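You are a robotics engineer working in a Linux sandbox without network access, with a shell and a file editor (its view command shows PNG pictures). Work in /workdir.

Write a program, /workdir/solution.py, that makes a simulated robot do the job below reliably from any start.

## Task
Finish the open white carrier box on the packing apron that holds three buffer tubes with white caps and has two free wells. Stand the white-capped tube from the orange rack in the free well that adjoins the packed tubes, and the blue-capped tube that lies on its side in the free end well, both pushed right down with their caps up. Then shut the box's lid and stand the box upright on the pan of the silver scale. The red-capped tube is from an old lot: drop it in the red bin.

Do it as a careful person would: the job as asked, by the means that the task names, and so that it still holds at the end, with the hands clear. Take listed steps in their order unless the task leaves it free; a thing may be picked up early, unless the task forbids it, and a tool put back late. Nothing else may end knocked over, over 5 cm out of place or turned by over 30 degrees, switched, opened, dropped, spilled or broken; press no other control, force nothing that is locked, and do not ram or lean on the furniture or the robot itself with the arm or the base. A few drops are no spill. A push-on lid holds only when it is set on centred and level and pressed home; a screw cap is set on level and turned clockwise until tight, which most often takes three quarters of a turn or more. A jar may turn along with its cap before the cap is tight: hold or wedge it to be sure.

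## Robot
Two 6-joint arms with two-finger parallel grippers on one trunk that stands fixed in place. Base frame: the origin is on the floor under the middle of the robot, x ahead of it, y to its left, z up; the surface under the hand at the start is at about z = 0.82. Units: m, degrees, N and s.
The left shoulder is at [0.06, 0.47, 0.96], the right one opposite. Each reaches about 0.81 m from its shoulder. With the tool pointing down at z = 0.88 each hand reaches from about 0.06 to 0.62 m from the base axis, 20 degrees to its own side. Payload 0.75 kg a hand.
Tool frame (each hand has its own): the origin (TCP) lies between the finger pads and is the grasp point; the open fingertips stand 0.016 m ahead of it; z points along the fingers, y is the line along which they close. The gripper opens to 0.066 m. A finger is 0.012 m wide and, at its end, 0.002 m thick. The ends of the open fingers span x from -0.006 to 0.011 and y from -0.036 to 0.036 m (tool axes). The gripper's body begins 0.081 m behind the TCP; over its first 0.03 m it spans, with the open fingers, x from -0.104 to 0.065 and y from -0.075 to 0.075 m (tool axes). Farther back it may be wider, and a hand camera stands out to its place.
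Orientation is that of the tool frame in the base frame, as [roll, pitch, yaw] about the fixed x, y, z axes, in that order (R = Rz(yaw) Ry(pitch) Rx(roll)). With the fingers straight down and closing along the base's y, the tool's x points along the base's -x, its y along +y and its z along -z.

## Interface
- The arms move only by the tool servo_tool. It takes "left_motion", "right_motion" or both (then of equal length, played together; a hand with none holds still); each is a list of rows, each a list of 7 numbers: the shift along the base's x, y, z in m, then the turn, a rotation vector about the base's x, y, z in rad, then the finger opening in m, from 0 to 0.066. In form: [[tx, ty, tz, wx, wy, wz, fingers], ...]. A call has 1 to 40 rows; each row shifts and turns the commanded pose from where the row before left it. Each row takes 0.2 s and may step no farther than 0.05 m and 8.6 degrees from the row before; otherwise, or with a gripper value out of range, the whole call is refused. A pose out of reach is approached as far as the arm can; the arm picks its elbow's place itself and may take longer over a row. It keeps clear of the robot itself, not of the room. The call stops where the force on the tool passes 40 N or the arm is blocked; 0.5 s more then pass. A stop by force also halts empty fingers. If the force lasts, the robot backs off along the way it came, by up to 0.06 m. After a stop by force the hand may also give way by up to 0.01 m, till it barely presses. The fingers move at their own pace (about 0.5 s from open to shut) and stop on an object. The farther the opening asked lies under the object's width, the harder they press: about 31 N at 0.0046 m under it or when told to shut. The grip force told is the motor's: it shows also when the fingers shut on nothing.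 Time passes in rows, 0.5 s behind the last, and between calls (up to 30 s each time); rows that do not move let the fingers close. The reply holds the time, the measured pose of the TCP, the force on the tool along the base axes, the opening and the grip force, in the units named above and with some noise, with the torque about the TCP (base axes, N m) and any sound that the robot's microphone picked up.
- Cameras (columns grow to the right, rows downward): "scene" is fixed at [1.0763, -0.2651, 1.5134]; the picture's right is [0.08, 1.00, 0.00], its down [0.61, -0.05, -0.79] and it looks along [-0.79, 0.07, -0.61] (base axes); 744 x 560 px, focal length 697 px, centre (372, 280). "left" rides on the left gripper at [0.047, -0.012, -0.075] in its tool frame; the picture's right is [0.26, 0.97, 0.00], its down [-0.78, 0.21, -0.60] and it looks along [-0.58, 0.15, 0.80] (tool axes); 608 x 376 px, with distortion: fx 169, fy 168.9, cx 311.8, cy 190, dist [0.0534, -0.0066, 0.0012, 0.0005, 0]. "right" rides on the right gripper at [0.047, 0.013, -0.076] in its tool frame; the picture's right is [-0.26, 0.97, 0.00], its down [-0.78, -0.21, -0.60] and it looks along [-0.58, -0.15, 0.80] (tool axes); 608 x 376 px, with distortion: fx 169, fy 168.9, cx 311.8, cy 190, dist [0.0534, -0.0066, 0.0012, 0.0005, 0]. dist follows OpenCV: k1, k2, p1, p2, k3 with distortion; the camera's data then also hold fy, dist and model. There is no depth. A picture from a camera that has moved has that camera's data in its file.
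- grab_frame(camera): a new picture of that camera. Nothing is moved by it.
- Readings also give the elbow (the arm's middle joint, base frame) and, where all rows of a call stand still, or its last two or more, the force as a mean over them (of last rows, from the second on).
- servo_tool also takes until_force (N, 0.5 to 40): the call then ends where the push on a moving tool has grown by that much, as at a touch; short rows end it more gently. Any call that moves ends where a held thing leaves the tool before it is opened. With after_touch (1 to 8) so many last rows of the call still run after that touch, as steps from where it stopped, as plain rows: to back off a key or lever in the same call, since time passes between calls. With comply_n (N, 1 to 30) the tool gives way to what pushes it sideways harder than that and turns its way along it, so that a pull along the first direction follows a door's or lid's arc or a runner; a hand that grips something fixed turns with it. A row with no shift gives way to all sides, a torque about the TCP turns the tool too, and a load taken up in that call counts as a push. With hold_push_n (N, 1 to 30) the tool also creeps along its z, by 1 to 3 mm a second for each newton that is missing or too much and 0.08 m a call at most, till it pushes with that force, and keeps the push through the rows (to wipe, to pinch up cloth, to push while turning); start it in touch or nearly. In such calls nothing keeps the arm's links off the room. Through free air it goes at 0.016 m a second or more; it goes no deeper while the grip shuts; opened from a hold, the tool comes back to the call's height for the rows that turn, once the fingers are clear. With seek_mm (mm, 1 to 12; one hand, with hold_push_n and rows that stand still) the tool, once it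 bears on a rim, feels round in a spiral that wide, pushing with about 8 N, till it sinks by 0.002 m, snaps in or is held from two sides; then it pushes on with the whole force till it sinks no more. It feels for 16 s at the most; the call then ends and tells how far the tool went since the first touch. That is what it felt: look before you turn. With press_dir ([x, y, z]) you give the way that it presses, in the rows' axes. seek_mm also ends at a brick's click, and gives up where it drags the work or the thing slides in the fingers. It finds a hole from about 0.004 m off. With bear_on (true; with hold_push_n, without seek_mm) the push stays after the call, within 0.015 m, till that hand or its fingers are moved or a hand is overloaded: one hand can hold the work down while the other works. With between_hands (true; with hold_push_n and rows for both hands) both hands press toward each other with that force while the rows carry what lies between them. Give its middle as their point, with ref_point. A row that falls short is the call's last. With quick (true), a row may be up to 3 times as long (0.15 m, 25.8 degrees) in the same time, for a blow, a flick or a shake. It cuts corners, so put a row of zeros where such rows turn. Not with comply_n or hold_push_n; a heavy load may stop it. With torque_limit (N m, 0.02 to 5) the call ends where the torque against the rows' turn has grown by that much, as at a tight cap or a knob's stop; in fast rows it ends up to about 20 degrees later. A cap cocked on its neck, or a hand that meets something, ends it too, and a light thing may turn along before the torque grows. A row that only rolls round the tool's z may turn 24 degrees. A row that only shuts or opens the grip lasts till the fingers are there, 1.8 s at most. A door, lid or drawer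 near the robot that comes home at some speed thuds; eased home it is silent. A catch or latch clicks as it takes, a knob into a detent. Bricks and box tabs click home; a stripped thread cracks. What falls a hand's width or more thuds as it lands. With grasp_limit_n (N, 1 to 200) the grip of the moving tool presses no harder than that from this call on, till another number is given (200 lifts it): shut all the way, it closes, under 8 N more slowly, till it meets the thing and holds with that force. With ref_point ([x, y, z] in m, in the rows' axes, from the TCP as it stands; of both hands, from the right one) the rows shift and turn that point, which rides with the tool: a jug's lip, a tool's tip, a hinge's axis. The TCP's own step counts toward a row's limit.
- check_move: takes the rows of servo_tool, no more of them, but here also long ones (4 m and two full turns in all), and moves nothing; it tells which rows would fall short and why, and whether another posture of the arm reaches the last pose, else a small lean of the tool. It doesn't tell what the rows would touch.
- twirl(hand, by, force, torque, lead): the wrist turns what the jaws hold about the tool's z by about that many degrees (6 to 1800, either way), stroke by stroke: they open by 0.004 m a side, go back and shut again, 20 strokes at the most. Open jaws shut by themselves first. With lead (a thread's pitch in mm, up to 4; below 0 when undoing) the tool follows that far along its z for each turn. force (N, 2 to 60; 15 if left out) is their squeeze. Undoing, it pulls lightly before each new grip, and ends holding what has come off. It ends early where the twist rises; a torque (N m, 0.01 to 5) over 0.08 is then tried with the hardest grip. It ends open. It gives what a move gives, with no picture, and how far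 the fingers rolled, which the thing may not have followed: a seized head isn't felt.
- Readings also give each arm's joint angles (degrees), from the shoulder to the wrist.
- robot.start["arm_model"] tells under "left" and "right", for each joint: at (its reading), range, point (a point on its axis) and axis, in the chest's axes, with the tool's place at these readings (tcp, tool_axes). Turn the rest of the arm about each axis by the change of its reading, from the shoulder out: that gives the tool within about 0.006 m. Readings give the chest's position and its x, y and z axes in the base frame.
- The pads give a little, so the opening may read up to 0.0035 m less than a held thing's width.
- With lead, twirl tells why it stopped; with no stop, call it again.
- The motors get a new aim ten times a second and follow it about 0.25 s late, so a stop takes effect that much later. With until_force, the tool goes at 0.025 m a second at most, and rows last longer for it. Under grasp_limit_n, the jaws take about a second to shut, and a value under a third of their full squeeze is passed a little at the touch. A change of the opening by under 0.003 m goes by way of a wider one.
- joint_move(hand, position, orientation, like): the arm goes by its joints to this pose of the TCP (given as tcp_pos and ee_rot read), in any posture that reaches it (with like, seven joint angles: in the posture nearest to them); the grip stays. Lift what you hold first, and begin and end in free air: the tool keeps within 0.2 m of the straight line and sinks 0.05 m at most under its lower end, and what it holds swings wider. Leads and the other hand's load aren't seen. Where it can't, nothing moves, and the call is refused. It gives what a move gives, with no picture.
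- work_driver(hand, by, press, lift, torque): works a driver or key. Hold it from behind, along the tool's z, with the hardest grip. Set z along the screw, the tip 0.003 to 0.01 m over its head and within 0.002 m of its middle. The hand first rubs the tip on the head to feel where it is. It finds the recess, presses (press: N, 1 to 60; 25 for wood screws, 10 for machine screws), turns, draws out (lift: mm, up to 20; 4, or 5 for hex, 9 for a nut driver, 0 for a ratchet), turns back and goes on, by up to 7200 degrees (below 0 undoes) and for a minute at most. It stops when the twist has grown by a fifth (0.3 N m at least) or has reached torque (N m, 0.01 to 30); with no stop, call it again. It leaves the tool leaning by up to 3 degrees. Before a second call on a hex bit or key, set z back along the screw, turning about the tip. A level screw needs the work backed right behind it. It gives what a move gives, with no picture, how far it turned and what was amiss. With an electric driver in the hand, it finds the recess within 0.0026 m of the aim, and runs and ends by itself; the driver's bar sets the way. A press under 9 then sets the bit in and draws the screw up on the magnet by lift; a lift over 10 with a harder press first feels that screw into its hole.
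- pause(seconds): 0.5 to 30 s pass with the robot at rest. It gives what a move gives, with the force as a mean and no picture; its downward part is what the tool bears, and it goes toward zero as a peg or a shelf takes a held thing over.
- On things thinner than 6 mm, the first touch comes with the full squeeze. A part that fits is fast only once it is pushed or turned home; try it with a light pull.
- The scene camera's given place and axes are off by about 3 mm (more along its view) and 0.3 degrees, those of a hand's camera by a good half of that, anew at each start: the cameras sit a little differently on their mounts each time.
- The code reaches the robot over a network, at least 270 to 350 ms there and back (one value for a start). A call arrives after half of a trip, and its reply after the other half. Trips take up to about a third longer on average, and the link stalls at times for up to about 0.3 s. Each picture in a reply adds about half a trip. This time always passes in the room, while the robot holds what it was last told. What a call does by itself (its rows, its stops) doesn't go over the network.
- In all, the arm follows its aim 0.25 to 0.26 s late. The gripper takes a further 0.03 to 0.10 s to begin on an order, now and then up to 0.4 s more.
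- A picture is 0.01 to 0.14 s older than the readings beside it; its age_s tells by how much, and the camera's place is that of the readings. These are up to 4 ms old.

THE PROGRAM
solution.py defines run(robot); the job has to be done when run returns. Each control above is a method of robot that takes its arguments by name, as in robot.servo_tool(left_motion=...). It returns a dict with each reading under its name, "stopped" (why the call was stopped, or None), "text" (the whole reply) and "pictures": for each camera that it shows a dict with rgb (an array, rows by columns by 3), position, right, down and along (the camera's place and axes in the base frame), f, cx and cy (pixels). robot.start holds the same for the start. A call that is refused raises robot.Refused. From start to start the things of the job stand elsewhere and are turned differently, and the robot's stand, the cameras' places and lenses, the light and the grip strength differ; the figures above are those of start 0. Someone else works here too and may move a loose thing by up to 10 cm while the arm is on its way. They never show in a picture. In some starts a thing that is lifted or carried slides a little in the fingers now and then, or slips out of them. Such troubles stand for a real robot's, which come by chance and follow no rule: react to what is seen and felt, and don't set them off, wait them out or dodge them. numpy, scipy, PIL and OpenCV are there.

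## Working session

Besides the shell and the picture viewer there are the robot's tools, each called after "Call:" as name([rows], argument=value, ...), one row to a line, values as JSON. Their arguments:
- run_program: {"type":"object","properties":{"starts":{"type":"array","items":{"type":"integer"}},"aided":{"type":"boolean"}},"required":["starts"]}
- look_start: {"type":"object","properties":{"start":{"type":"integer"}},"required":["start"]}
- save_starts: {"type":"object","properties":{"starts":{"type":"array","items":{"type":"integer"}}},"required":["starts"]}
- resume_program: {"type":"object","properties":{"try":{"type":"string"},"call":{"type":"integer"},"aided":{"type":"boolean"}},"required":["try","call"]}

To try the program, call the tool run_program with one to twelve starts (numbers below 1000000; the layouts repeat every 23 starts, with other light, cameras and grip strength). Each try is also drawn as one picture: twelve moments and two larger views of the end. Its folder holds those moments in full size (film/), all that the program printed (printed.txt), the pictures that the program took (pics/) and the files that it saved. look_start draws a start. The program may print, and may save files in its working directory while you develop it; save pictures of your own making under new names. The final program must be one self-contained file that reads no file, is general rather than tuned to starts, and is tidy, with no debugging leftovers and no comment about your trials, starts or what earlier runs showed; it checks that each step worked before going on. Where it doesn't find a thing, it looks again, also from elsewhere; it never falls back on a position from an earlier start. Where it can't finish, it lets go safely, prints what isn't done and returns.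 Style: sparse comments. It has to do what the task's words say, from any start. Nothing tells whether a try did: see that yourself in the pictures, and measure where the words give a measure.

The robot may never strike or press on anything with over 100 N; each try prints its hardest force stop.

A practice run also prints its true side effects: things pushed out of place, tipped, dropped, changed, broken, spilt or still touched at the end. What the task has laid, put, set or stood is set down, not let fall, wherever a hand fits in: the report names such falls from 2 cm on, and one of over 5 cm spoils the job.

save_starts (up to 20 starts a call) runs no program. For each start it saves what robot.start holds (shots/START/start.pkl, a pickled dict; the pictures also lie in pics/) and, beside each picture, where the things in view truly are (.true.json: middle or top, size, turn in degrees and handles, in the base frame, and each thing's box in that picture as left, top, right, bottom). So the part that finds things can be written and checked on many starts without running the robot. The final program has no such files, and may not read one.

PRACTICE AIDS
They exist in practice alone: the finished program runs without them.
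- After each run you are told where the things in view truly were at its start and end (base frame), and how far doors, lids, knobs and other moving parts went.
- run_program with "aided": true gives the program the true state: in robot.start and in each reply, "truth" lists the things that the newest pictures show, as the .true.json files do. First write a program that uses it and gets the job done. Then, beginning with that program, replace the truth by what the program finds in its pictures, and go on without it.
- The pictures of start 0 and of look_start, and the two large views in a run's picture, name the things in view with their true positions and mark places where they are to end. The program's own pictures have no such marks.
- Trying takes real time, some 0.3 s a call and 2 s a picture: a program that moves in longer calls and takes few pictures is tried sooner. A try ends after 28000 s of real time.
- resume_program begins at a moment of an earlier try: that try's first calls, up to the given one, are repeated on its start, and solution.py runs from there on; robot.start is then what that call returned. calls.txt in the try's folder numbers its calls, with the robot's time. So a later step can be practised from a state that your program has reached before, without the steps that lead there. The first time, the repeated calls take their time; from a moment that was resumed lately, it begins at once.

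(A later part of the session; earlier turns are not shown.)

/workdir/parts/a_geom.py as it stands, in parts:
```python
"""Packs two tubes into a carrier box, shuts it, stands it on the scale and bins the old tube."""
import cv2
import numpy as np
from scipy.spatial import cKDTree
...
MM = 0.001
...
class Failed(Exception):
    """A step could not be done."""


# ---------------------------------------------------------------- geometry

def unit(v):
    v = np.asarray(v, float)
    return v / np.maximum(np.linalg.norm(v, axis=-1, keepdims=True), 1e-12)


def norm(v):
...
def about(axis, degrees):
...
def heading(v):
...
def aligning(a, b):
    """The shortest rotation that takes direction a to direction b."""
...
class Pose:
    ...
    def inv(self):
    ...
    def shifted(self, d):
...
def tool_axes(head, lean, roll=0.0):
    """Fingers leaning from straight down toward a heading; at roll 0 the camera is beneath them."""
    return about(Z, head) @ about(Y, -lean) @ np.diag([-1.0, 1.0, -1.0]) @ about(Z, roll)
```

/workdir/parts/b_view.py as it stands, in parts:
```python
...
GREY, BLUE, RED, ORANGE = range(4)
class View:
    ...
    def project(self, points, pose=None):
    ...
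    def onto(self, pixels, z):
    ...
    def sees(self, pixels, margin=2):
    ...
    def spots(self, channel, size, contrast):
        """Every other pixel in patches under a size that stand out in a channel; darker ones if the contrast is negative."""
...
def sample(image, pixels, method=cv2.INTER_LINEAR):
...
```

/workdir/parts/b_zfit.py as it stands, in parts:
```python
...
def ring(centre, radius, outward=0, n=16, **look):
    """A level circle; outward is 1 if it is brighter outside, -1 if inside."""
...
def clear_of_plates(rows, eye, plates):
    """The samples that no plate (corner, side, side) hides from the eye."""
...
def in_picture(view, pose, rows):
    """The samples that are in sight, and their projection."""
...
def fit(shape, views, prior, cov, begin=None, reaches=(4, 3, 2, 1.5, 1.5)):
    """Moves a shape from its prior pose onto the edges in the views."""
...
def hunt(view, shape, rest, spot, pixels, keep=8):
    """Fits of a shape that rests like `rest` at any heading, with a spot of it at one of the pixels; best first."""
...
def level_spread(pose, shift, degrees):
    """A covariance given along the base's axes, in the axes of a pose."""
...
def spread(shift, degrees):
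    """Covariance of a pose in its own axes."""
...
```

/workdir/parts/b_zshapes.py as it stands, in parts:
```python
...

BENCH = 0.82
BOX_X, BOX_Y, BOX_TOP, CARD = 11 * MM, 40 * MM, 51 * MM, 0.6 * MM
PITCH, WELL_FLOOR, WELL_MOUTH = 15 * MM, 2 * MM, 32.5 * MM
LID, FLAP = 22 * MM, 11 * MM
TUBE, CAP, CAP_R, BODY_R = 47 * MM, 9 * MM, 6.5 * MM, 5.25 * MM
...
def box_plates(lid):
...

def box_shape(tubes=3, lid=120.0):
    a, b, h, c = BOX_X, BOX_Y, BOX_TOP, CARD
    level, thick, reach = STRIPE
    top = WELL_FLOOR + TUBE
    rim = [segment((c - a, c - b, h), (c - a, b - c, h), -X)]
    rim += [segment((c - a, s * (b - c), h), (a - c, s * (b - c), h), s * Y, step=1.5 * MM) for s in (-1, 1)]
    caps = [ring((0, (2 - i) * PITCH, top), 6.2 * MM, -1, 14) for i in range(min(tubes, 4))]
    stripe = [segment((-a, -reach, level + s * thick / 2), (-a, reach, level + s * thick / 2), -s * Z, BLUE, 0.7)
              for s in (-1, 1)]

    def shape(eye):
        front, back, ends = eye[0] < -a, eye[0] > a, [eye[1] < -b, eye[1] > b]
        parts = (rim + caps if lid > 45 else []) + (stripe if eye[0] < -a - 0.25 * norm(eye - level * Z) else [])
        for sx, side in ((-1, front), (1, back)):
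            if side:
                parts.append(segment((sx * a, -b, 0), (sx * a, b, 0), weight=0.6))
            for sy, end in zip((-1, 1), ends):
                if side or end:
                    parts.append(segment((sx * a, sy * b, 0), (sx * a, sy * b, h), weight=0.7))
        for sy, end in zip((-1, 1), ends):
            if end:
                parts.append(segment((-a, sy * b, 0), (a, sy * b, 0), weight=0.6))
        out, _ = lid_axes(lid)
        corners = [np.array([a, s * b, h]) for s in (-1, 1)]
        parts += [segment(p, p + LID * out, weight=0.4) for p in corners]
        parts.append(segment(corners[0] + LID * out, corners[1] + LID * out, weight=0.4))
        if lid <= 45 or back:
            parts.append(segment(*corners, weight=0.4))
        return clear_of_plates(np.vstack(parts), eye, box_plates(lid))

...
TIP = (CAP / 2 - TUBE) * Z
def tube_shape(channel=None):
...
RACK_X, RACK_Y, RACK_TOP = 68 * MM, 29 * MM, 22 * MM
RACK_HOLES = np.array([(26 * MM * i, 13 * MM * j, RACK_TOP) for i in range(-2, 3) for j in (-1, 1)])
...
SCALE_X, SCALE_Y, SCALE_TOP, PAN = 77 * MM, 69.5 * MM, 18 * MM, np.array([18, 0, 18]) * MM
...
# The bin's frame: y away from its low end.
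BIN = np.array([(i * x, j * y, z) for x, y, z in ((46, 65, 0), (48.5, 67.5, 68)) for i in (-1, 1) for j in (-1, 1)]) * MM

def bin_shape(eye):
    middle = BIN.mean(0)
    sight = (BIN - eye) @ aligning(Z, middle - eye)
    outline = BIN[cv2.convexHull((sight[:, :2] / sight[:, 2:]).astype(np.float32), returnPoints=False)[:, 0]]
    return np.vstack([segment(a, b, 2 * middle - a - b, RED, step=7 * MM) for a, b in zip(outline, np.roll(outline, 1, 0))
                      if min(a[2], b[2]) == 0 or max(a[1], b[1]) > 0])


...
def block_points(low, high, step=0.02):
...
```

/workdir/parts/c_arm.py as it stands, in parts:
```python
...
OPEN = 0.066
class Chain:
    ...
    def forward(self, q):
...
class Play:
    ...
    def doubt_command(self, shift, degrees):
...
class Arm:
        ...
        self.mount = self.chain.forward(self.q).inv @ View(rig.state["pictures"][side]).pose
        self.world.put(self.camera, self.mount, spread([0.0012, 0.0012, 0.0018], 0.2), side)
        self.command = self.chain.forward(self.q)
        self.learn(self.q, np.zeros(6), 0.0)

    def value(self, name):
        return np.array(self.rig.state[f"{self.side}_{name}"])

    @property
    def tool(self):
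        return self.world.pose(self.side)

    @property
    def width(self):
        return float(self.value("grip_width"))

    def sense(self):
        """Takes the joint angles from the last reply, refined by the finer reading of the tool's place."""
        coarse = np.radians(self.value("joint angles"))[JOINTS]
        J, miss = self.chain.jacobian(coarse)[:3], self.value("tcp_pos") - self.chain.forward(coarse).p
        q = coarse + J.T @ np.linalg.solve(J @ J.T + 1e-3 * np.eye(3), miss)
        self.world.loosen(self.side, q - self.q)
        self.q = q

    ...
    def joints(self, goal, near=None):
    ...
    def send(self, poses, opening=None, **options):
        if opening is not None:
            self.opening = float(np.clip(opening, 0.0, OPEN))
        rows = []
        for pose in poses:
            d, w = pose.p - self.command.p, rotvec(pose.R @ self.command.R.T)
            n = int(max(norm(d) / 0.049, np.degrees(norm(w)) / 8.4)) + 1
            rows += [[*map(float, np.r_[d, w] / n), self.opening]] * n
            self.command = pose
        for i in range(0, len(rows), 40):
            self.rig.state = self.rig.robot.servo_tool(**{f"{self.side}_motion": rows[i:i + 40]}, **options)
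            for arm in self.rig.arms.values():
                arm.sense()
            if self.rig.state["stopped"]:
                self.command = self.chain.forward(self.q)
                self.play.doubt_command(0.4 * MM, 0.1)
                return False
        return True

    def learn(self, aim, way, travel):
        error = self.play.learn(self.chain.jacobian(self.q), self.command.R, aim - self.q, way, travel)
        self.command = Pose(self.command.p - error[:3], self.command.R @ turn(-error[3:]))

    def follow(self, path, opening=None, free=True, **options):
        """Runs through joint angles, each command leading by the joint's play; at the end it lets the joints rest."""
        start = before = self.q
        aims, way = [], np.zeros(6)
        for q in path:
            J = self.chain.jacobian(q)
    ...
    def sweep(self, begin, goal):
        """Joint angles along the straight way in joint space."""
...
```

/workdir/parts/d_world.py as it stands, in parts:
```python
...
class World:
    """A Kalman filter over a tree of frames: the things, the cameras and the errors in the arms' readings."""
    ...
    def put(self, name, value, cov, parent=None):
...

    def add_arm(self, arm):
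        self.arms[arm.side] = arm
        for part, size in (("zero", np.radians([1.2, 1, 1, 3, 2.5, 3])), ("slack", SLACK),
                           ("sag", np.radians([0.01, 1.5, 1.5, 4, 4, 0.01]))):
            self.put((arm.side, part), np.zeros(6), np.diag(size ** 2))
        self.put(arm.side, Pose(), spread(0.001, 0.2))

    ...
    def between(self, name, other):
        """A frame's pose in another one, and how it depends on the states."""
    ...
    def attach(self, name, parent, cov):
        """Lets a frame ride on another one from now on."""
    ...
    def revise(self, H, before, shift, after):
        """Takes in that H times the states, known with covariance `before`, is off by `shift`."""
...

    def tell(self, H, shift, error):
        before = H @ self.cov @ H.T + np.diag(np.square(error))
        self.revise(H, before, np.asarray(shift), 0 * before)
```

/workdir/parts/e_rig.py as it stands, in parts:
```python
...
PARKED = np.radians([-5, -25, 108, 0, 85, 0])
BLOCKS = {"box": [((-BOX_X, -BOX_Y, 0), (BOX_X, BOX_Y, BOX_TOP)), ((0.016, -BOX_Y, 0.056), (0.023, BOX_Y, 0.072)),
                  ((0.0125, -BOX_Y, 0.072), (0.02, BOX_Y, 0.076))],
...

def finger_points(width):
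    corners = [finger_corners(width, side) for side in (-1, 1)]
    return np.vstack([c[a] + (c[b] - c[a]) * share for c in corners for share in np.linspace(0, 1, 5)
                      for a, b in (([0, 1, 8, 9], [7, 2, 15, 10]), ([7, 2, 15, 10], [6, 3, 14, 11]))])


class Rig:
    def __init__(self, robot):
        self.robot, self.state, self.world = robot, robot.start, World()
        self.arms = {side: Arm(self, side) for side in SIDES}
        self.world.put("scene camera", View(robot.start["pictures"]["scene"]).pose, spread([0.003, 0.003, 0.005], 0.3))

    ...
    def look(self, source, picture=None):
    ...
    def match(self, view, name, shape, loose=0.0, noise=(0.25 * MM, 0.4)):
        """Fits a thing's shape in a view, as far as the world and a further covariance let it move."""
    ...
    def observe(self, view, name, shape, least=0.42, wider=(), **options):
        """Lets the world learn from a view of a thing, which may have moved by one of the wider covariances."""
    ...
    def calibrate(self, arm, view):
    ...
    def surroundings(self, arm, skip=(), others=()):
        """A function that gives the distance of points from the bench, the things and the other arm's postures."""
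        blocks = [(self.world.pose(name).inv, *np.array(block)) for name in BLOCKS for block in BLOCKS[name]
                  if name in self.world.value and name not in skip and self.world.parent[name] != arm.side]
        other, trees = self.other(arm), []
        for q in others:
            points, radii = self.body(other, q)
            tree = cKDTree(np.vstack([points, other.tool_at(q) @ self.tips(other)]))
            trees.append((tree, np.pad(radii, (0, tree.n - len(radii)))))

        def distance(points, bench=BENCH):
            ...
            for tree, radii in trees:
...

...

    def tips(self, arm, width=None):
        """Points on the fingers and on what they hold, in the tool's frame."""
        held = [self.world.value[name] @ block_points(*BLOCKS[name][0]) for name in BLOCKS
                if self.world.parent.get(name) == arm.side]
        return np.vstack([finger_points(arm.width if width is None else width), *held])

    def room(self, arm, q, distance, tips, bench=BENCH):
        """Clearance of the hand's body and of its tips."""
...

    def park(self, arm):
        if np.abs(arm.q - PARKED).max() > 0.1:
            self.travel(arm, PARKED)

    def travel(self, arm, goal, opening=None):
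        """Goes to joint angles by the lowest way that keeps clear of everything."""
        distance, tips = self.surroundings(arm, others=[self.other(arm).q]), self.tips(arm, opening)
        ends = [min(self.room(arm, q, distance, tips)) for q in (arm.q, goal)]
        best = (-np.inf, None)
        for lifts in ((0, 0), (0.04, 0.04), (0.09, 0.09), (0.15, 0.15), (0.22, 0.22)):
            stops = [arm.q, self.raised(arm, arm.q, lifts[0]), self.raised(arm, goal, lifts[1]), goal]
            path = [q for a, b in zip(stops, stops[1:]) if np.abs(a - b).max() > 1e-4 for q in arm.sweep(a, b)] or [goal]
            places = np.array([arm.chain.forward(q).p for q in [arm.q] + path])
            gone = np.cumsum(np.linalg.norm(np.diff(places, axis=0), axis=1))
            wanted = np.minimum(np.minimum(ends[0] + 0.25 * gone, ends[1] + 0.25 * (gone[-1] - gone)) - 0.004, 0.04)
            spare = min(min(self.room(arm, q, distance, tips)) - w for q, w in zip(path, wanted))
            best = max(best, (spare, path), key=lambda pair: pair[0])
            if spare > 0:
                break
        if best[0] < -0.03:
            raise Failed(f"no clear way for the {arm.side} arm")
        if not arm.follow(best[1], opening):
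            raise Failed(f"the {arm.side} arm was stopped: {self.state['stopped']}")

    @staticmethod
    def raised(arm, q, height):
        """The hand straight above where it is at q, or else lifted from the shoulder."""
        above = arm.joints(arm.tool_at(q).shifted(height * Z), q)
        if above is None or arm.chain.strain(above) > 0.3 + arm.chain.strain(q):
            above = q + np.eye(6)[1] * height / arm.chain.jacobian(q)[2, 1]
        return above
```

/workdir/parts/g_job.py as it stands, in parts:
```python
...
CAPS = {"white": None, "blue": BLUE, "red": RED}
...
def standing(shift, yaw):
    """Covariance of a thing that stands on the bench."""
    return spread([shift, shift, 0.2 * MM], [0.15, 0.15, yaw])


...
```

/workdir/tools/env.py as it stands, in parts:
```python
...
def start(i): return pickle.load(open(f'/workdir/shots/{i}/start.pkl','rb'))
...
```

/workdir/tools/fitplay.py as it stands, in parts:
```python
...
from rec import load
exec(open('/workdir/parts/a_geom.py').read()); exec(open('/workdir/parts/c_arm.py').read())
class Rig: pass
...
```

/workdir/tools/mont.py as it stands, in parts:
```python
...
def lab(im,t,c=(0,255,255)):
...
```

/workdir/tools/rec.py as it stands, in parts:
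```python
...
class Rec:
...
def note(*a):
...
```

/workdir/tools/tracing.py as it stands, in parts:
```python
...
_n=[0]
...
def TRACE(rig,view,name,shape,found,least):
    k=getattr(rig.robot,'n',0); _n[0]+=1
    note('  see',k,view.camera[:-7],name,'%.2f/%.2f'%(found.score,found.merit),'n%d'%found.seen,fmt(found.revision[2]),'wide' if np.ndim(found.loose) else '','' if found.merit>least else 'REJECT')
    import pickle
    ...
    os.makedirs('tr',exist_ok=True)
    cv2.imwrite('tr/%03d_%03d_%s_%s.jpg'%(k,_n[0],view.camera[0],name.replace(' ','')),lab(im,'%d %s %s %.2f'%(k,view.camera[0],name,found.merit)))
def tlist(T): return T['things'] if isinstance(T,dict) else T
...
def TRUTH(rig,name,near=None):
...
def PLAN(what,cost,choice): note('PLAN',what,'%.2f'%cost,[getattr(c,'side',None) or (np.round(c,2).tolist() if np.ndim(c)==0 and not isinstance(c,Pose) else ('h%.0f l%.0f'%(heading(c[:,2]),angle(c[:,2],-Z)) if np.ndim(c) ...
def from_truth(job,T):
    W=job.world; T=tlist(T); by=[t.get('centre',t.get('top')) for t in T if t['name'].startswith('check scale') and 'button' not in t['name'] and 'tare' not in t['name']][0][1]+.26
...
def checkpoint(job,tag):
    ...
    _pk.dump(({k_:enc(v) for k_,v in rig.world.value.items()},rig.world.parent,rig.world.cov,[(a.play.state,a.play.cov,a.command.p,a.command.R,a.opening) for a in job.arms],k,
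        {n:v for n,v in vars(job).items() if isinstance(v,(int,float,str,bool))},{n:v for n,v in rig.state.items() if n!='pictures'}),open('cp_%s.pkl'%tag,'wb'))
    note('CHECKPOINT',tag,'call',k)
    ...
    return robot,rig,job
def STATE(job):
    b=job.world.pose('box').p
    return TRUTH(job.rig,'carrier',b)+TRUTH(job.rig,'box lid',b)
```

```bash
cd /workdir && cp -r parts v/parts_old && python - <<'E'
import re
def sub(f,a,b,n=1):
    s=open(f).read(); assert a in s,(f,a); open(f,'w').write(s.replace(a,b) if n==0 else s.replace(a,b,n))
sub('parts/a_geom.py','''    """A step could not be done."""
''','''    """A step could not be done."""


class Lost(Failed):
    """A thing is not where it was thought to be."""

    def __init__(self, name):
        super().__init__(f"the {name} is not where it was")
        self.name = name
''')
sub('parts/a_geom.py','''import cv2
''','''from collections import namedtuple
from itertools import product

import cv2
''')
sub('parts/a_geom.py','''    return about(Z, head) @ about(Y, -lean) @ np.diag([-1.0, 1.0, -1.0]) @ about(Z, roll)
''','''    return about(Z, head) @ about(Y, -lean) @ np.diag([-1.0, 1.0, -1.0]) @ about(Z, roll)


def holding(R, place, point):
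    """The pose with these axes that has one of its points at a place."""
    return Pose(place - R @ point, R)
''')
sub('parts/b_zshapes.py','''def box_shape(tubes=3, lid=120.0):''','''def cap_rings(tubes):
    return [ring((0, (2 - i) * PITCH, WELL_FLOOR + TUBE), 6.2 * MM, -1, 14) for i in range(tubes)]


def box_shape(tubes, lid=120.0):''')
sub('parts/b_zshapes.py','''    top = WELL_FLOOR + TUBE
''','')
sub('parts/b_zshapes.py','''    caps = [ring((0, (2 - i) * PITCH, top), 6.2 * MM, -1, 14) for i in range(min(tubes, 4))]
''','')
sub('parts/b_zshapes.py','(rim + caps if','(rim + cap_rings(tubes) if')
sub('parts/c_arm.py','''            if self.rig.state["stopped"]:
                self.command = self.chain.forward(self.q)
                self.play.doubt_command(0.4 * MM, 0.1)
                return False
        return True
''','''            if self.rig.state["stopped"]:
                STOP(self)
                self.command = self.chain.forward(self.q)
                self.play.doubt_command(0.4 * MM, 0.1)
                break
        if self.load and self.opening == 0 and self.width < 0.005:
            raise Lost(self.release(spread(0.03, 20)))
        return not self.rig.state["stopped"]

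    def release(self, cov):
        """Notes that the hand no longer holds its load."""
        name = self.load
        self.world.attach(name, None, cov)
        return name
''')
sub('parts/c_arm.py','''    def sense(self):''','''    @property
    def load(self):
        return next((name for name in THINGS if self.world.parent.get(name) == self.side), None)

    def sense(self):''')
sub('parts/b_zshapes.py','''BENCH = 0.82
''','''BENCH = 0.82
THINGS = RACK, SCALE, BIN, BOX, SPARE, WHITE_TUBE, BLUE_TUBE, RED_TUBE = (
    "rack", "scale", "bin", "box", "spare box", "white-capped tube", "blue-capped tube", "red-capped tube")
''')
sub('parts/b_zshapes.py','BIN = np.array([(i','BIN_CORNERS = np.array([(i')
sub('parts/b_zshapes.py','middle = BIN.mean(0)','middle = BIN_CORNERS.mean(0)')
sub('parts/b_zshapes.py','(BIN - eye)','(BIN_CORNERS - eye)')
sub('parts/b_zshapes.py','outline = BIN[','outline = BIN_CORNERS[')
sub('parts/d_world.py','''
    def tell(self, H, shift, error):
        before = H @ self.cov @ H.T + np.diag(np.square(error))
        self.revise(H, before, np.asarray(shift), 0 * before)
''','')
s=open('parts/e_rig.py').read()
a=s.index('BLOCKS = {'); b=s.index('def finger_points')
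s=s[:a]+'''CAPS = {WHITE_TUBE: None, BLUE_TUBE: BLUE, RED_TUBE: RED}
BLOCKS = {BOX: [((-BOX_X, -BOX_Y, 0), (BOX_X, BOX_Y, BOX_TOP))],
          "lid": [((0.016, -BOX_Y, 0.056), (0.023, BOX_Y, 0.072)), ((0.0125, -BOX_Y, 0.072), (0.02, BOX_Y, 0.076))],
          SPARE: [((-0.035, -0.06, -0.006), (0.035, 0.06, 0.02)), ((-BOX_X, -BOX_Y, 0), (0.023, BOX_Y, 0.076))],
          RACK: [((-RACK_X, -RACK_Y, 0), (RACK_X, RACK_Y, RACK_TOP))],
          SCALE: [((-x, -y, 0), (x, y, SCALE_TOP)) for x, y in ((SCALE_X, 0.058), (0.072, 0.065), (0.065, SCALE_Y))],
          BIN: [((-0.052, -0.072, 0), (0.052, 0.072, 0.07))],
          **{tube: [((-CAP_R, -CAP_R, TIP[2]), (CAP_R, CAP_R, CAP / 2))] for tube in CAPS}}


def cheapest(options, what, most=12):
    cost, *choice = min(options, key=lambda option: option[0], default=(np.inf,))
    PLAN(what, cost, choice)
    if not cost < most:
        raise Failed(f"no way to {what}")
    return choice


'''+s[b:]
open('parts/e_rig.py','w').write(s)
sub('parts/e_rig.py','''        blocks = [(self.world.pose(name).inv, *np.array(block)) for name in BLOCKS for block in BLOCKS[name]
                  if name in self.world.value and name not in skip and self.world.parent[name] != arm.side]
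''','''        blocks = [(self.world.pose(name).inv, *np.array(block)) for name in THINGS
                  if name in self.world.parent and name not in skip and arm.load not in (name, self.world.parent[name])
                  for block in BLOCKS[name] + BLOCKS["lid"] * (name == BOX and self.lid > 45)]
''')
sub('parts/e_rig.py',"arm.load not in (name, self.world.parent[name])","name != arm.load")
sub('parts/e_rig.py','''        self.robot, self.state, self.world = robot, robot.start, World()
''','''        self.robot, self.state, self.world, self.lid = robot, robot.start, World(), 120.0
''')
sub('parts/e_rig.py','''        held = [self.world.value[name] @ block_points(*BLOCKS[name][0]) for name in BLOCKS
                if self.world.parent.get(name) == arm.side]
''','''        held = [self.world.value[arm.load] @ block_points(*BLOCKS[arm.load][0])] if arm.load else []
''')
s=open('parts/e_rig.py').read()
a=s.index('    def park(self'); b=s.index('    @staticmethod')
s=s[:a]+'''    def park(self, arm):
        if np.abs(arm.q - PARKED).max() > 0.1:
            self.travel(arm, PARKED)

    def travel(self, arm, goal, opening=None, clear=0.04):
        """Goes to a pose or to joint angles; a stop on the way is met by planning anew."""
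        goal = arm.joints(goal) if isinstance(goal, Pose) else goal
        if goal is None:
            raise Failed(f"the {arm.side} arm does not reach")
        for _ in range(3):
            if arm.follow(self.route(arm, goal, opening, clear), opening):
                return
            clear += 0.02
        raise Failed(f"the {arm.side} arm was stopped: {self.state['stopped']}")

    def route(self, arm, goal, opening, clear):
        """The lowest way to joint angles that keeps clear of everything."""
        distance, tips = self.surroundings(arm, others=[self.other(arm).q]), self.tips(arm, opening)
        ends = [min(self.room(arm, q, distance, tips)) for q in (arm.q, goal)]
        best = (-np.inf, None)
        for lift in (0, 0.02, 0.04, 0.065, 0.1, 0.15, 0.22):
            stops = [arm.q, self.raised(arm, arm.q, lift), self.raised(arm, goal, lift), goal]
            path = [q for a, b in zip(stops, stops[1:]) if np.abs(a - b).max() > 1e-4 for q in arm.sweep(a, b)] or [goal]
            places = np.array([arm.chain.forward(q).p for q in [arm.q] + path])
            gone = np.cumsum(np.linalg.norm(np.diff(places, axis=0), axis=1))
            wanted = np.minimum(np.minimum(ends[0] + 0.25 * gone, ends[1] + 0.25 * (gone[-1] - gone)) - 0.004, clear)
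            spare = min(min(self.room(arm, q, distance, tips)) - w for q, w in zip(path, wanted))
            best = max(best, (spare, path), key=lambda pair: pair[0])
            if spare > 0:
                break
        ROUTE(arm, lift, best[0], ends)
        if best[0] < -0.75 * clear:
            raise Failed(f"no clear way for the {arm.side} arm")
        return best[1]

'''+s[b:]
open('parts/e_rig.py','w').write(s)
sub('parts/d_world.py','''    def add_arm(self, arm):''','''    def forget(self, name):
        self.parent.pop(name, None)

    def add_arm(self, arm):''')
E
cat > parts/f_find.py <<'E'


# ---------------------------------------------------------------- finding things

UPRIGHT, LYING = Pose(BENCH * Z), Pose((BENCH + CAP_R) * Z, tool_axes(0, 92))
# How a thing rests and how well its level is known; a spot on it and the cue (channel, size, contrast) that marks
# that spot; from how far to look closely; the merit that proves it there, and in the scene camera's picture.
Sign = namedtuple("Sign", "rest level spot cue far proof scene_proof")
SIGNS = {RACK: Sign(UPRIGHT, 0.2 * MM, RACK_TOP * Z, (ORANGE, 151, 0.3), 0.19, 0.4, 0.4),
         SCALE: Sign(UPRIGHT, 0.2 * MM, np.array([-58, -45, 20]) * MM, (GREY, 21, -0.3), 0.22, 0.42, 0.52),
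         BIN: Sign(UPRIGHT, 0.2 * MM, 0.035 * Z, (RED, 201, 0.4), 0.26, 0.38, 0.42),
         BOX: Sign(UPRIGHT, 0.2 * MM, 0.049 * Z, (GREY, 25, 0.2), 0.16, 0.48, 1),
         SPARE: Sign(UPRIGHT.shifted(0.006 * Z), 0.5 * MM, 0.045 * Z, (GREY, 25, -0.3), 0.17, 0.42, 1),
         WHITE_TUBE: Sign(LYING, 0.3 * MM, 0 * Z, (GREY, 25, 0.06), 0.15, 0.42, 1),
         BLUE_TUBE: Sign(LYING, 0.3 * MM, 0 * Z, (BLUE, 25, 0.14), 0.15, 0.42, 1),
         RED_TUBE: Sign(LYING.shifted(0.002 * Z), 2 * MM, 0 * Z, (RED, 25, 0.2), 0.15, 0.42, 1)}
APRON = np.array([[0.18, -0.62], [0.74, 0.62]])
LOOKOUTS = [np.array([x, y, BENCH]) for x in (0.38, 0.56) for y in (0, 0.22, -0.22, 0.42, -0.42)]


def standing(shift, yaw):
    """Covariance of a thing that stands on the bench."""
    return spread([shift, shift, 0.2 * MM], [0.15, 0.15, yaw])


class Scout(Rig):
    def __init__(self, robot):
        super().__init__(robot)
        self.packed, self.views = 3, []

    def knows(self, name):
        return name in self.world.parent

    def bare_shape(self, name):
        if name in CAPS:
            return tube_shape(CAPS[name])
        return {BOX: box_shape(min(self.packed, 4), self.lid), SPARE: box_shape(0), RACK: rack_shape,
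                SCALE: scale_shape, BIN: bin_shape}[name]

    def shape(self, name):
        """A thing's shape, less what the box or the rack hides of a tube."""
        if name not in CAPS or not (self.knows(BOX) and self.knows(RACK)):
            return self.bare_shape(name)
        box, rack = (self.world.between(other, name)[0] for other in (BOX, RACK))
        plates = [(box @ corner, box.R @ u, box.R @ v) for corner, u, v in box_plates(self.lid)]
        plates.append((rack @ (-RACK_X, -RACK_Y, RACK_TOP), 2 * RACK_X * rack.R[:, 0], 2 * RACK_Y * rack.R[:, 1]))
        sunk = (np.abs(rack.inv.p[:2]) < (RACK_X, RACK_Y)).all()

        def shape(eye):
            rows = clear_of_plates(tube_shape(CAPS[name])(eye), eye, plates)
            return rows[(rack.inv @ rows[:, :3])[:, 2] > RACK_TOP] if sunk else rows

        return shape

    def in_sight(self, view, name, share=0.6):
        pose, view.pose = self.world.pose(name), self.world.pose(view.camera)
        rows = self.shape(name)(pose.inv @ view.pose.p)
        return len(in_picture(view, pose, rows)[0]) > share * len(rows)

    def see(self, view, name, least=0.42, wider=()):
        return self.observe(view, name, self.shape(name), least, wider)

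    def survey(self, source, but=None, picture=None):
        """Takes a picture and learns from the larger things in it where the camera truly is."""
        view = self.look(source, picture)
        for name in (RACK, SCALE, BOX, SPARE):
            if name != but and self.knows(name) and self.in_sight(view, name):
                self.see(view, name)
        view.pose = self.world.pose(view.camera)
        return view

    def eyeing(self, arm, target, far, head, dip, roll=0):
        """The tool's pose that shows a target just clear of the fingertips."""
        camera, sight = self.world.value[arm.camera].p, about(Z, head) @ about(Y, dip) @ X
        R = tool_axes(head, 98 - dip, roll)
        return holding(aligning(R @ unit([-0.16, -10 * camera[1], 1]), sight) @ R, target - far * sight, camera)

    def peer(self, target, far, but=None):
        """Looks down on a place with the free hand that gets there best."""
        options = []
        for arm in (arm for arm in self.arms.values() if not arm.load):
            other, bearing = self.other(arm), heading(target - arm.chain.shoulder)
            distance = self.surroundings(arm, others=[other.q] if other.load else [])
            for head, dip in product((0, bearing / 2, bearing), (88, 75, 62, 50)):
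                goal = self.eyeing(arm, target, far, head, dip)
                cost = ((88 - dip) / 30) ** 2 + (head / 90) ** 2 + norm(goal.p - arm.tool.p)
                options.append((cost + self.cost(arm, goal, distance, finger_points(OPEN), 0.02), arm, goal))
        arm, goal = cheapest(options, "look there")
        if not self.other(arm).load:
            self.park(self.other(arm))
        self.travel(arm, goal, OPEN)
        return self.survey(arm.side, but)

    def lookouts(self, last):
        """The views at hand, then new ones from over the apron, beginning where the thing was last."""
        yield from list(self.views)
        targets = LOOKOUTS if last is None else sorted([last, *LOOKOUTS], key=lambda target: norm(target - last))
        for target in targets:
            if all(norm(target - view.target) > 0.03 for view in self.views):
                try:
                    self.views.append(self.peer(target, 0.26))
                except Lost:
                    raise
                except Failed:
                    continue
                self.views[-1].target = target
                yield self.views[-1]

    def candidates(self, view, name, near=None, within=0.05):
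        sign = SIGNS[name]
        pixels = view.spots(*sign.cue)
        if not len(pixels):
            return []
        places = view.onto(pixels, (sign.rest @ sign.spot)[2])[:, :2]
        keep = ((places > APRON[0]) & (places < APRON[1])).all(1)
        if view.camera != "scene camera":
            keep &= np.linalg.norm(places - view.pose.p[:2], axis=1) < 1.6 * (view.pose.p[2] - BENCH)
        if near is not None:
            keep &= np.linalg.norm(places - near[:2], axis=1) < within
        fits = hunt(view, self.bare_shape(name), sign.rest, sign.spot, pixels[keep])
        if name in (BOX, SPARE) and self.lid > 45:
            caps = np.vstack(cap_rings(3))
            for found in fits:
                found.caps = fit(lambda eye: caps, [view], found.pose, spread(0.4 * MM, 0.5), reaches=(2, 1.5)).score
            HUNT(self, view, name, fits)
            return [found for found in fits if (found.caps > 0.4) == (name == BOX)]
        HUNT(self, view, name, fits)
        return fits

    def adopt(self, view, name, found):
        """Puts a thing into the world where a hunt found it."""
        sign = SIGNS[name]
        axis = 2 if name in CAPS else 0
        R = about(Z, heading(found.pose.R[:, axis]) - heading(sign.rest.R[:, axis])) @ sign.rest.R
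        pose = Pose((*found.pose.p[:2], sign.rest.p[2]), R)
        self.world.put(name, pose, level_spread(pose, [0.008, 0.008, sign.level], [0.2, 0.2, 4]))
        self.see(view, name, 0.3)

    def find(self, name):
        """Hunts for a thing in one view after another, and has a close look at what may be it."""
        sign, wrong = SIGNS[name], []
        last = np.r_[self.world.pose(name).p[:2], BENCH] if self.knows(name) else None
        self.world.forget(name)
        for view in self.lookouts(last):
            scene = view.camera == "scene camera"
            for found in [] if scene and name in (BOX, SPARE) else self.candidates(view, name)[:3]:
                if scene and found.merit > sign.scene_proof:
                    return self.adopt(view, name, found)
                spot = found.pose @ sign.spot
                if found.merit < 0.65 * sign.proof or any(norm(spot - other) < 0.025 for other in wrong):
                    continue
                wrong.append(spot)
                try:
                    close = self.peer(found.pose @ (sign.spot * Z), sign.far)
                except Lost:
                    raise
                except Failed:
                    continue
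                for better in self.candidates(close, name, spot)[:1]:
                    if better.merit > sign.proof:
                        return self.adopt(close, name, better)
        raise Failed(f"the {name} is nowhere to be seen")

    def find_in_rack(self, name):
        """Finds the hole in which a tube stands."""
        view = self.peer(self.world.pose(RACK) @ (0.03 * Z), 0.17, RACK)
        if not self.see(view, RACK, 0.4, [standing(0.01, 6)]):
            raise Lost(RACK)
        loose, merits = spread([0.7 * MM, 0.7 * MM, 0.3 * MM], [1, 1, 0.1]), []
        places = [Pose(hole * (1, 1, 0) + 0.003 * Z - TIP) for hole in RACK_HOLES]
        for place in places:
            self.world.put(name, place, loose, RACK)
            top = view.project(self.world.pose(name) @ (CAP / 2 * Z))
            merits.append(self.match(view, name, self.shape(name)).merit)
            note('hole', merits[-1], sample(view.channels[GREY], top), sample(view.channels[ORANGE], top), view.sees(top))
        self.world.put(name, places[np.argmax(merits)], loose, RACK)
        if not self.see(view, name, 0.3):
            self.world.forget(name)
        return self.knows(name)

    def look_round(self):
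        pictures = self.robot.start["pictures"]
        for arm in self.arms.values():
            self.calibrate(arm, self.look(arm.side, pictures[arm.side]))
        self.views = [self.look("scene", pictures["scene"])]
        self.views[0].target = np.zeros(3)
E
mv parts/g_job.py v/g_job_old.py
python - <<'E'
s=open('/workdir/tools/tracing.py').read()
s=s[:s.index('def from_truth')]
s=s.replace("name.replace(' ','')","name.split('-')[0].replace(' ','')").replace("view.camera[:-7],name,","view.camera[0],name.split('-')[0],")
s+='''def STATE(job):
    b=job.world.pose('box').p
    return TRUTH(job,'carrier',b)+TRUTH(job,'box lid',b)
def STOP(arm): note('STOPPED',arm.side,arm.rig.robot.n,arm.rig.state['stopped'],arm.width,arm.value('ft_force'),arm.rig.state.get('heard'))
def ROUTE(arm,lift,spare,ends): note('    route',arm.side[0],lift,'%.3f'%spare,np.round(ends,3))
def HUNT(rig,view,name,fits):
    k=rig.robot.n; _n[0]+=1
    note('HUNT',k,view.camera[0],name,' | '.join('%.2f%s (%.3f %.3f %.0f)'%(f.merit,'c%.2f'%f.caps if hasattr(f,'caps') else '',*f.pose.p[:2],heading(f.pose.R[:,2 if name in CAPS else 0])) for f in fits[:4]))
    im=np.ascontiguousarray(view.rgb[...,::-1]); shape=rig.bare_shape(name)
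    for f,c in list(zip(fits,((0,160,0),(255,0,0),(0,0,255))))[::-1]:
        for u in in_picture(view,f.pose,shape(f.pose.inv@view.pose.p))[1]: cv2.circle(im,tuple(np.round(u*16).astype(int)),8,c,-1,cv2.LINE_AA,4)
    os.makedirs('hunt',exist_ok=True)
    cv2.imwrite('hunt/%03d_%03d_%s_%s.jpg'%(k,_n[0],view.camera[0],name.split('-')[0].replace(' ','')),lab(im,'%d %s %s'%(k,name,' '.join('%.2f'%f.merit for f in fits[:3]))))
    with open('hunts.pkl','ab') as f: pickle.dump((k,view.camera,name,(view.pose.p,view.pose.R),np.packbits(view.free)),f)
import pickle
'''
open('/workdir/tools/tracing.py','w').write(s)
E
cat > exp4.py <<'E'

def run(robot):
    import time
    robot=Rec(robot); job=Scout(robot); job.look_round()
    for name in (RACK,BIN,SCALE,BOX,SPARE,WHITE_TUBE,BLUE_TUBE,RED_TUBE):
        t=time.process_time()
        try:
            job.find_in_rack(name) if name==WHITE_TUBE else job.find(name)
            P=job.world.pose(name); note('FOUND',name,P.p,'%.0f'%heading(P.R[:,2 if name in CAPS else 0]),'%.0fs'%(time.process_time()-t))
        except Failed as e: note('FAILED',name,e)
E
./build.sh exp4.py
```

```text
(no output)
```

Call:
run_program(starts=[2,20], aided=true)

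```text
start 2: the program ran to its end; ended at 504 s after 97 calls; force stops 19, the hardest at 64 N; side effects: none; picture: runs/017_start2/film.png
truly, at the start (base frame, m): packed small tube middle [0.636, -0.162, 0.846], turned -90.0 degrees; fourth well of the carrier box in dial pocket 3 top [0.4, 0.015, 0.822], turned -90.0 degrees; loose small tube middle [0.433, -0.123, 0.826], turned 0.0 degrees; last well of the carrier box in dial pocket 3 top [0.4, 0.0, 0.822], turned -90.0 degrees; box lid middle [0.417, 0.03, 0.883], turned to 120.0 degrees (shut 0.0, open 115.0); carrier box middle [0.4, 0.03, 0.845], turned -90.0 degrees; check scale pan top [0.368, -0.23, 0.838], turned -90.0 degrees; red-capped old-lot tube middle [0.53, -0.381, 0.83], turned -101.0 degrees; reject bin middle [0.293, -0.427, 0.855], turned 27.0 degrees; packed small tube middle [0.4, 0.045, 0.845], turned -53.0 degrees; packed small tube middle [0.4, 0.06, 0.845], turned -90.0 degrees; packed small tube middle [0.4, 0.03, 0.845], turned -16.0 degrees; check scale tare button middle [0.292, -0.275, 0.839], slid to -0.0 (shut 0.0, open 0.002); check scale middle [0.35, -0.23, 0.829], turned -90.0 degrees; box lid middle [0.567, -0.05, 0.889], turned to 120.0 degrees (shut 0.0, open 115.0); carrier box middle [0.55, -0.05, 0.851], turned -90.0 degrees
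truly, at the end (base frame, m): packed small tube middle [0.636, -0.162, 0.846], turned -90.0 degrees; fourth well of the carrier box in dial pocket 3 top [0.4, 0.015, 0.822], turned -90.0 degrees; loose small tube middle [0.433, -0.123, 0.826], turned 0.0 degrees; last well of the carrier box in dial pocket 3 top [0.4, 0.0, 0.822], turned -90.0 degrees; box lid middle [0.417, 0.03, 0.883], turned to 120.0 degrees (shut 0.0, open 115.0); carrier box middle [0.4, 0.03, 0.845], turned -90.0 degrees; check scale pan top [0.368, -0.23, 0.838], turned -90.0 degrees; red-capped old-lot tube middle [0.53, -0.381, 0.83], turned -101.0 degrees; reject bin middle [0.293, -0.427, 0.855], turned 27.0 degrees; steel tray middle [0.535, -0.385, 0.828], turned -95.0 degrees; printer lid middle [0.591, -0.585, 0.902], turned to -0.0 degrees (shut 0.0, open 105.0); label printer middle [0.551, -0.585, 0.857], turned -90.0 degrees; tube rack middle [0.645, -0.215, 0.831], turned -94.0 degrees; marker pen middle [0.715, -0.215, 0.829], turned -84.0 degrees; check scale middle [0.35, -0.23, 0.829], turned -90.0 degrees; emergency stop button middle [0.55, 0.541, 0.916], slid to 0.0 (shut 0.0, open 0.007)
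truly, parts that move: box lid turns from 0 (shut) to 115 (open) degrees: 120 at the start, 120 to 120 on the way, 120 at the end; check scale tare button slides from 0 (shut) to 2 (open) mm: -0 at the start, -0 to -0 on the way, -0 at the end; box lid turns from 0 (shut) to 115 (open) degrees: 120 at the start, 120 to 120 on the way, 120 at the end; printer lid turns from 0 (shut) to 105 (open) degrees: -0 at the start, -0 to -0 on the way, -0 at the end; box lid turns from 0 (shut) to 115 (open) degrees: 120 at the start, 120 to 120 on the way, 120 at the end; reset button slides from 0 (shut) to 4 (open) mm: -0 at the start, -0 to -0 on the way, -0 at the end; hood light switch turns from 0 (shut) to 90 (open) degrees: 90 at the start, 90 to 90 on the way, 90 at the end; emergency stop button slides from 0 (shut) to 7 (open) mm: 0 at the start, 0 to 0 on the way, 0 at the end

start 20: the program ran to its end; ended at 208 s after 50 calls; force stops 0; side effects: none; picture: runs/017_start20/film.png
truly, at the start (base frame, m): packed small tube middle [0.636, 0.138, 0.846], turned -90.0 degrees; fourth well of the carrier box in dial pocket 3 top [0.4, 0.315, 0.822], turned -90.0 degrees; loose small tube middle [0.433, 0.177, 0.826], turned 0.0 degrees; last well of the carrier box in dial pocket 3 top [0.4, 0.3, 0.822], turned -90.0 degrees; box lid middle [0.417, 0.33, 0.883], turned to 120.0 degrees (shut 0.0, open 115.0); carrier box middle [0.4, 0.33, 0.845], turned -90.0 degrees; check scale pan top [0.368, 0.07, 0.838], turned -90.0 degrees; red-capped old-lot tube middle [0.53, -0.081, 0.83], turned -101.0 degrees; reject bin middle [0.303, -0.179, 0.855], turned 35.0 degrees; print button middle [0.513, -0.315, 0.9], slid to -0.0 (shut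 0.0, open 0.004); label printer plug middle [0.602, -0.477, 0.872], turned -90.0 degrees; label printer cord middle [0.546, -0.422, 0.831]; shipping carton left flap middle [0.462, -0.719, 0.904], turned to 7.0 degrees (shut -90.0, open 60.0); printer lid middle [0.591, -0.285, 0.902], turned to -0.0 degrees (shut 0.0, open 105.0); label printer middle [0.551, -0.285, 0.857], turned -90.0 degrees; packed small tube middle [0.4, 0.36, 0.845], turned -90.0 degrees
truly, at the end (base frame, m): packed small tube middle [0.636, 0.138, 0.846], turned -90.0 degrees; fourth well of the carrier box in dial pocket 3 top [0.4, 0.315, 0.822], turned -90.0 degrees; loose small tube middle [0.433, 0.177, 0.826], turned 0.0 degrees; last well of the carrier box in dial pocket 3 top [0.4, 0.3, 0.822], turned -90.0 degrees; box lid middle [0.417, 0.33, 0.883], turned to 120.0 degrees (shut 0.0, open 115.0); carrier box middle [0.4, 0.33, 0.845], turned -90.0 degrees; check scale pan top [0.368, 0.07, 0.838], turned -90.0 degrees; red-capped old-lot tube middle [0.53, -0.081, 0.83], turned -101.0 degrees; reject bin middle [0.303, -0.179, 0.855], turned 35.0 degrees; steel tray middle [0.535, -0.085, 0.828], turned -95.0 degrees; printer lid middle [0.591, -0.285, 0.902], turned to -0.0 degrees (shut 0.0, open 105.0); label printer middle [0.551, -0.285, 0.857], turned -90.0 degrees; tube rack middle [0.645, 0.085, 0.831], turned -94.0 degrees; print button middle [0.513, -0.315, 0.9], slid to -0.0 (shut 0.0, open 0.004); marker pen middle [0.715, 0.085, 0.829], turned -84.0 degrees; check scale middle [0.35, 0.07, 0.829], turned -90.0 degrees
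truly, parts that move: box lid turns from 0 (shut) to 115 (open) degrees: 120 at the start, 120 to 120 on the way, 120 at the end; print button slides from 0 (shut) to 4 (open) mm: -0 at the start, -0 to -0 on the way, -0 at the end; shipping carton left flap turns from -90 (shut) to 60 (open) degrees: 7 at the start, 7 to 7 on the way, 7 at the end; printer lid turns from 0 (shut) to 105 (open) degrees: -0 at the start, -0 to -0 on the way, -0 at the end; box lid turns from 0 (shut) to 115 (open) degrees: 120 at the start, 120 to 120 on the way, 120 at the end; box lid turns from 0 (shut) to 115 (open) degrees: 120 at the start, 120 to 120 on the way, 120 at the end; check scale tare button slides from 0 (shut) to 2 (open) mm: -0 at the start, -0 to -0 on the way, -0 at the end; check button slides from 0 (shut) to 4 (open) mm: -0 at the start, -0 to -0 on the way, -0 at the end
```

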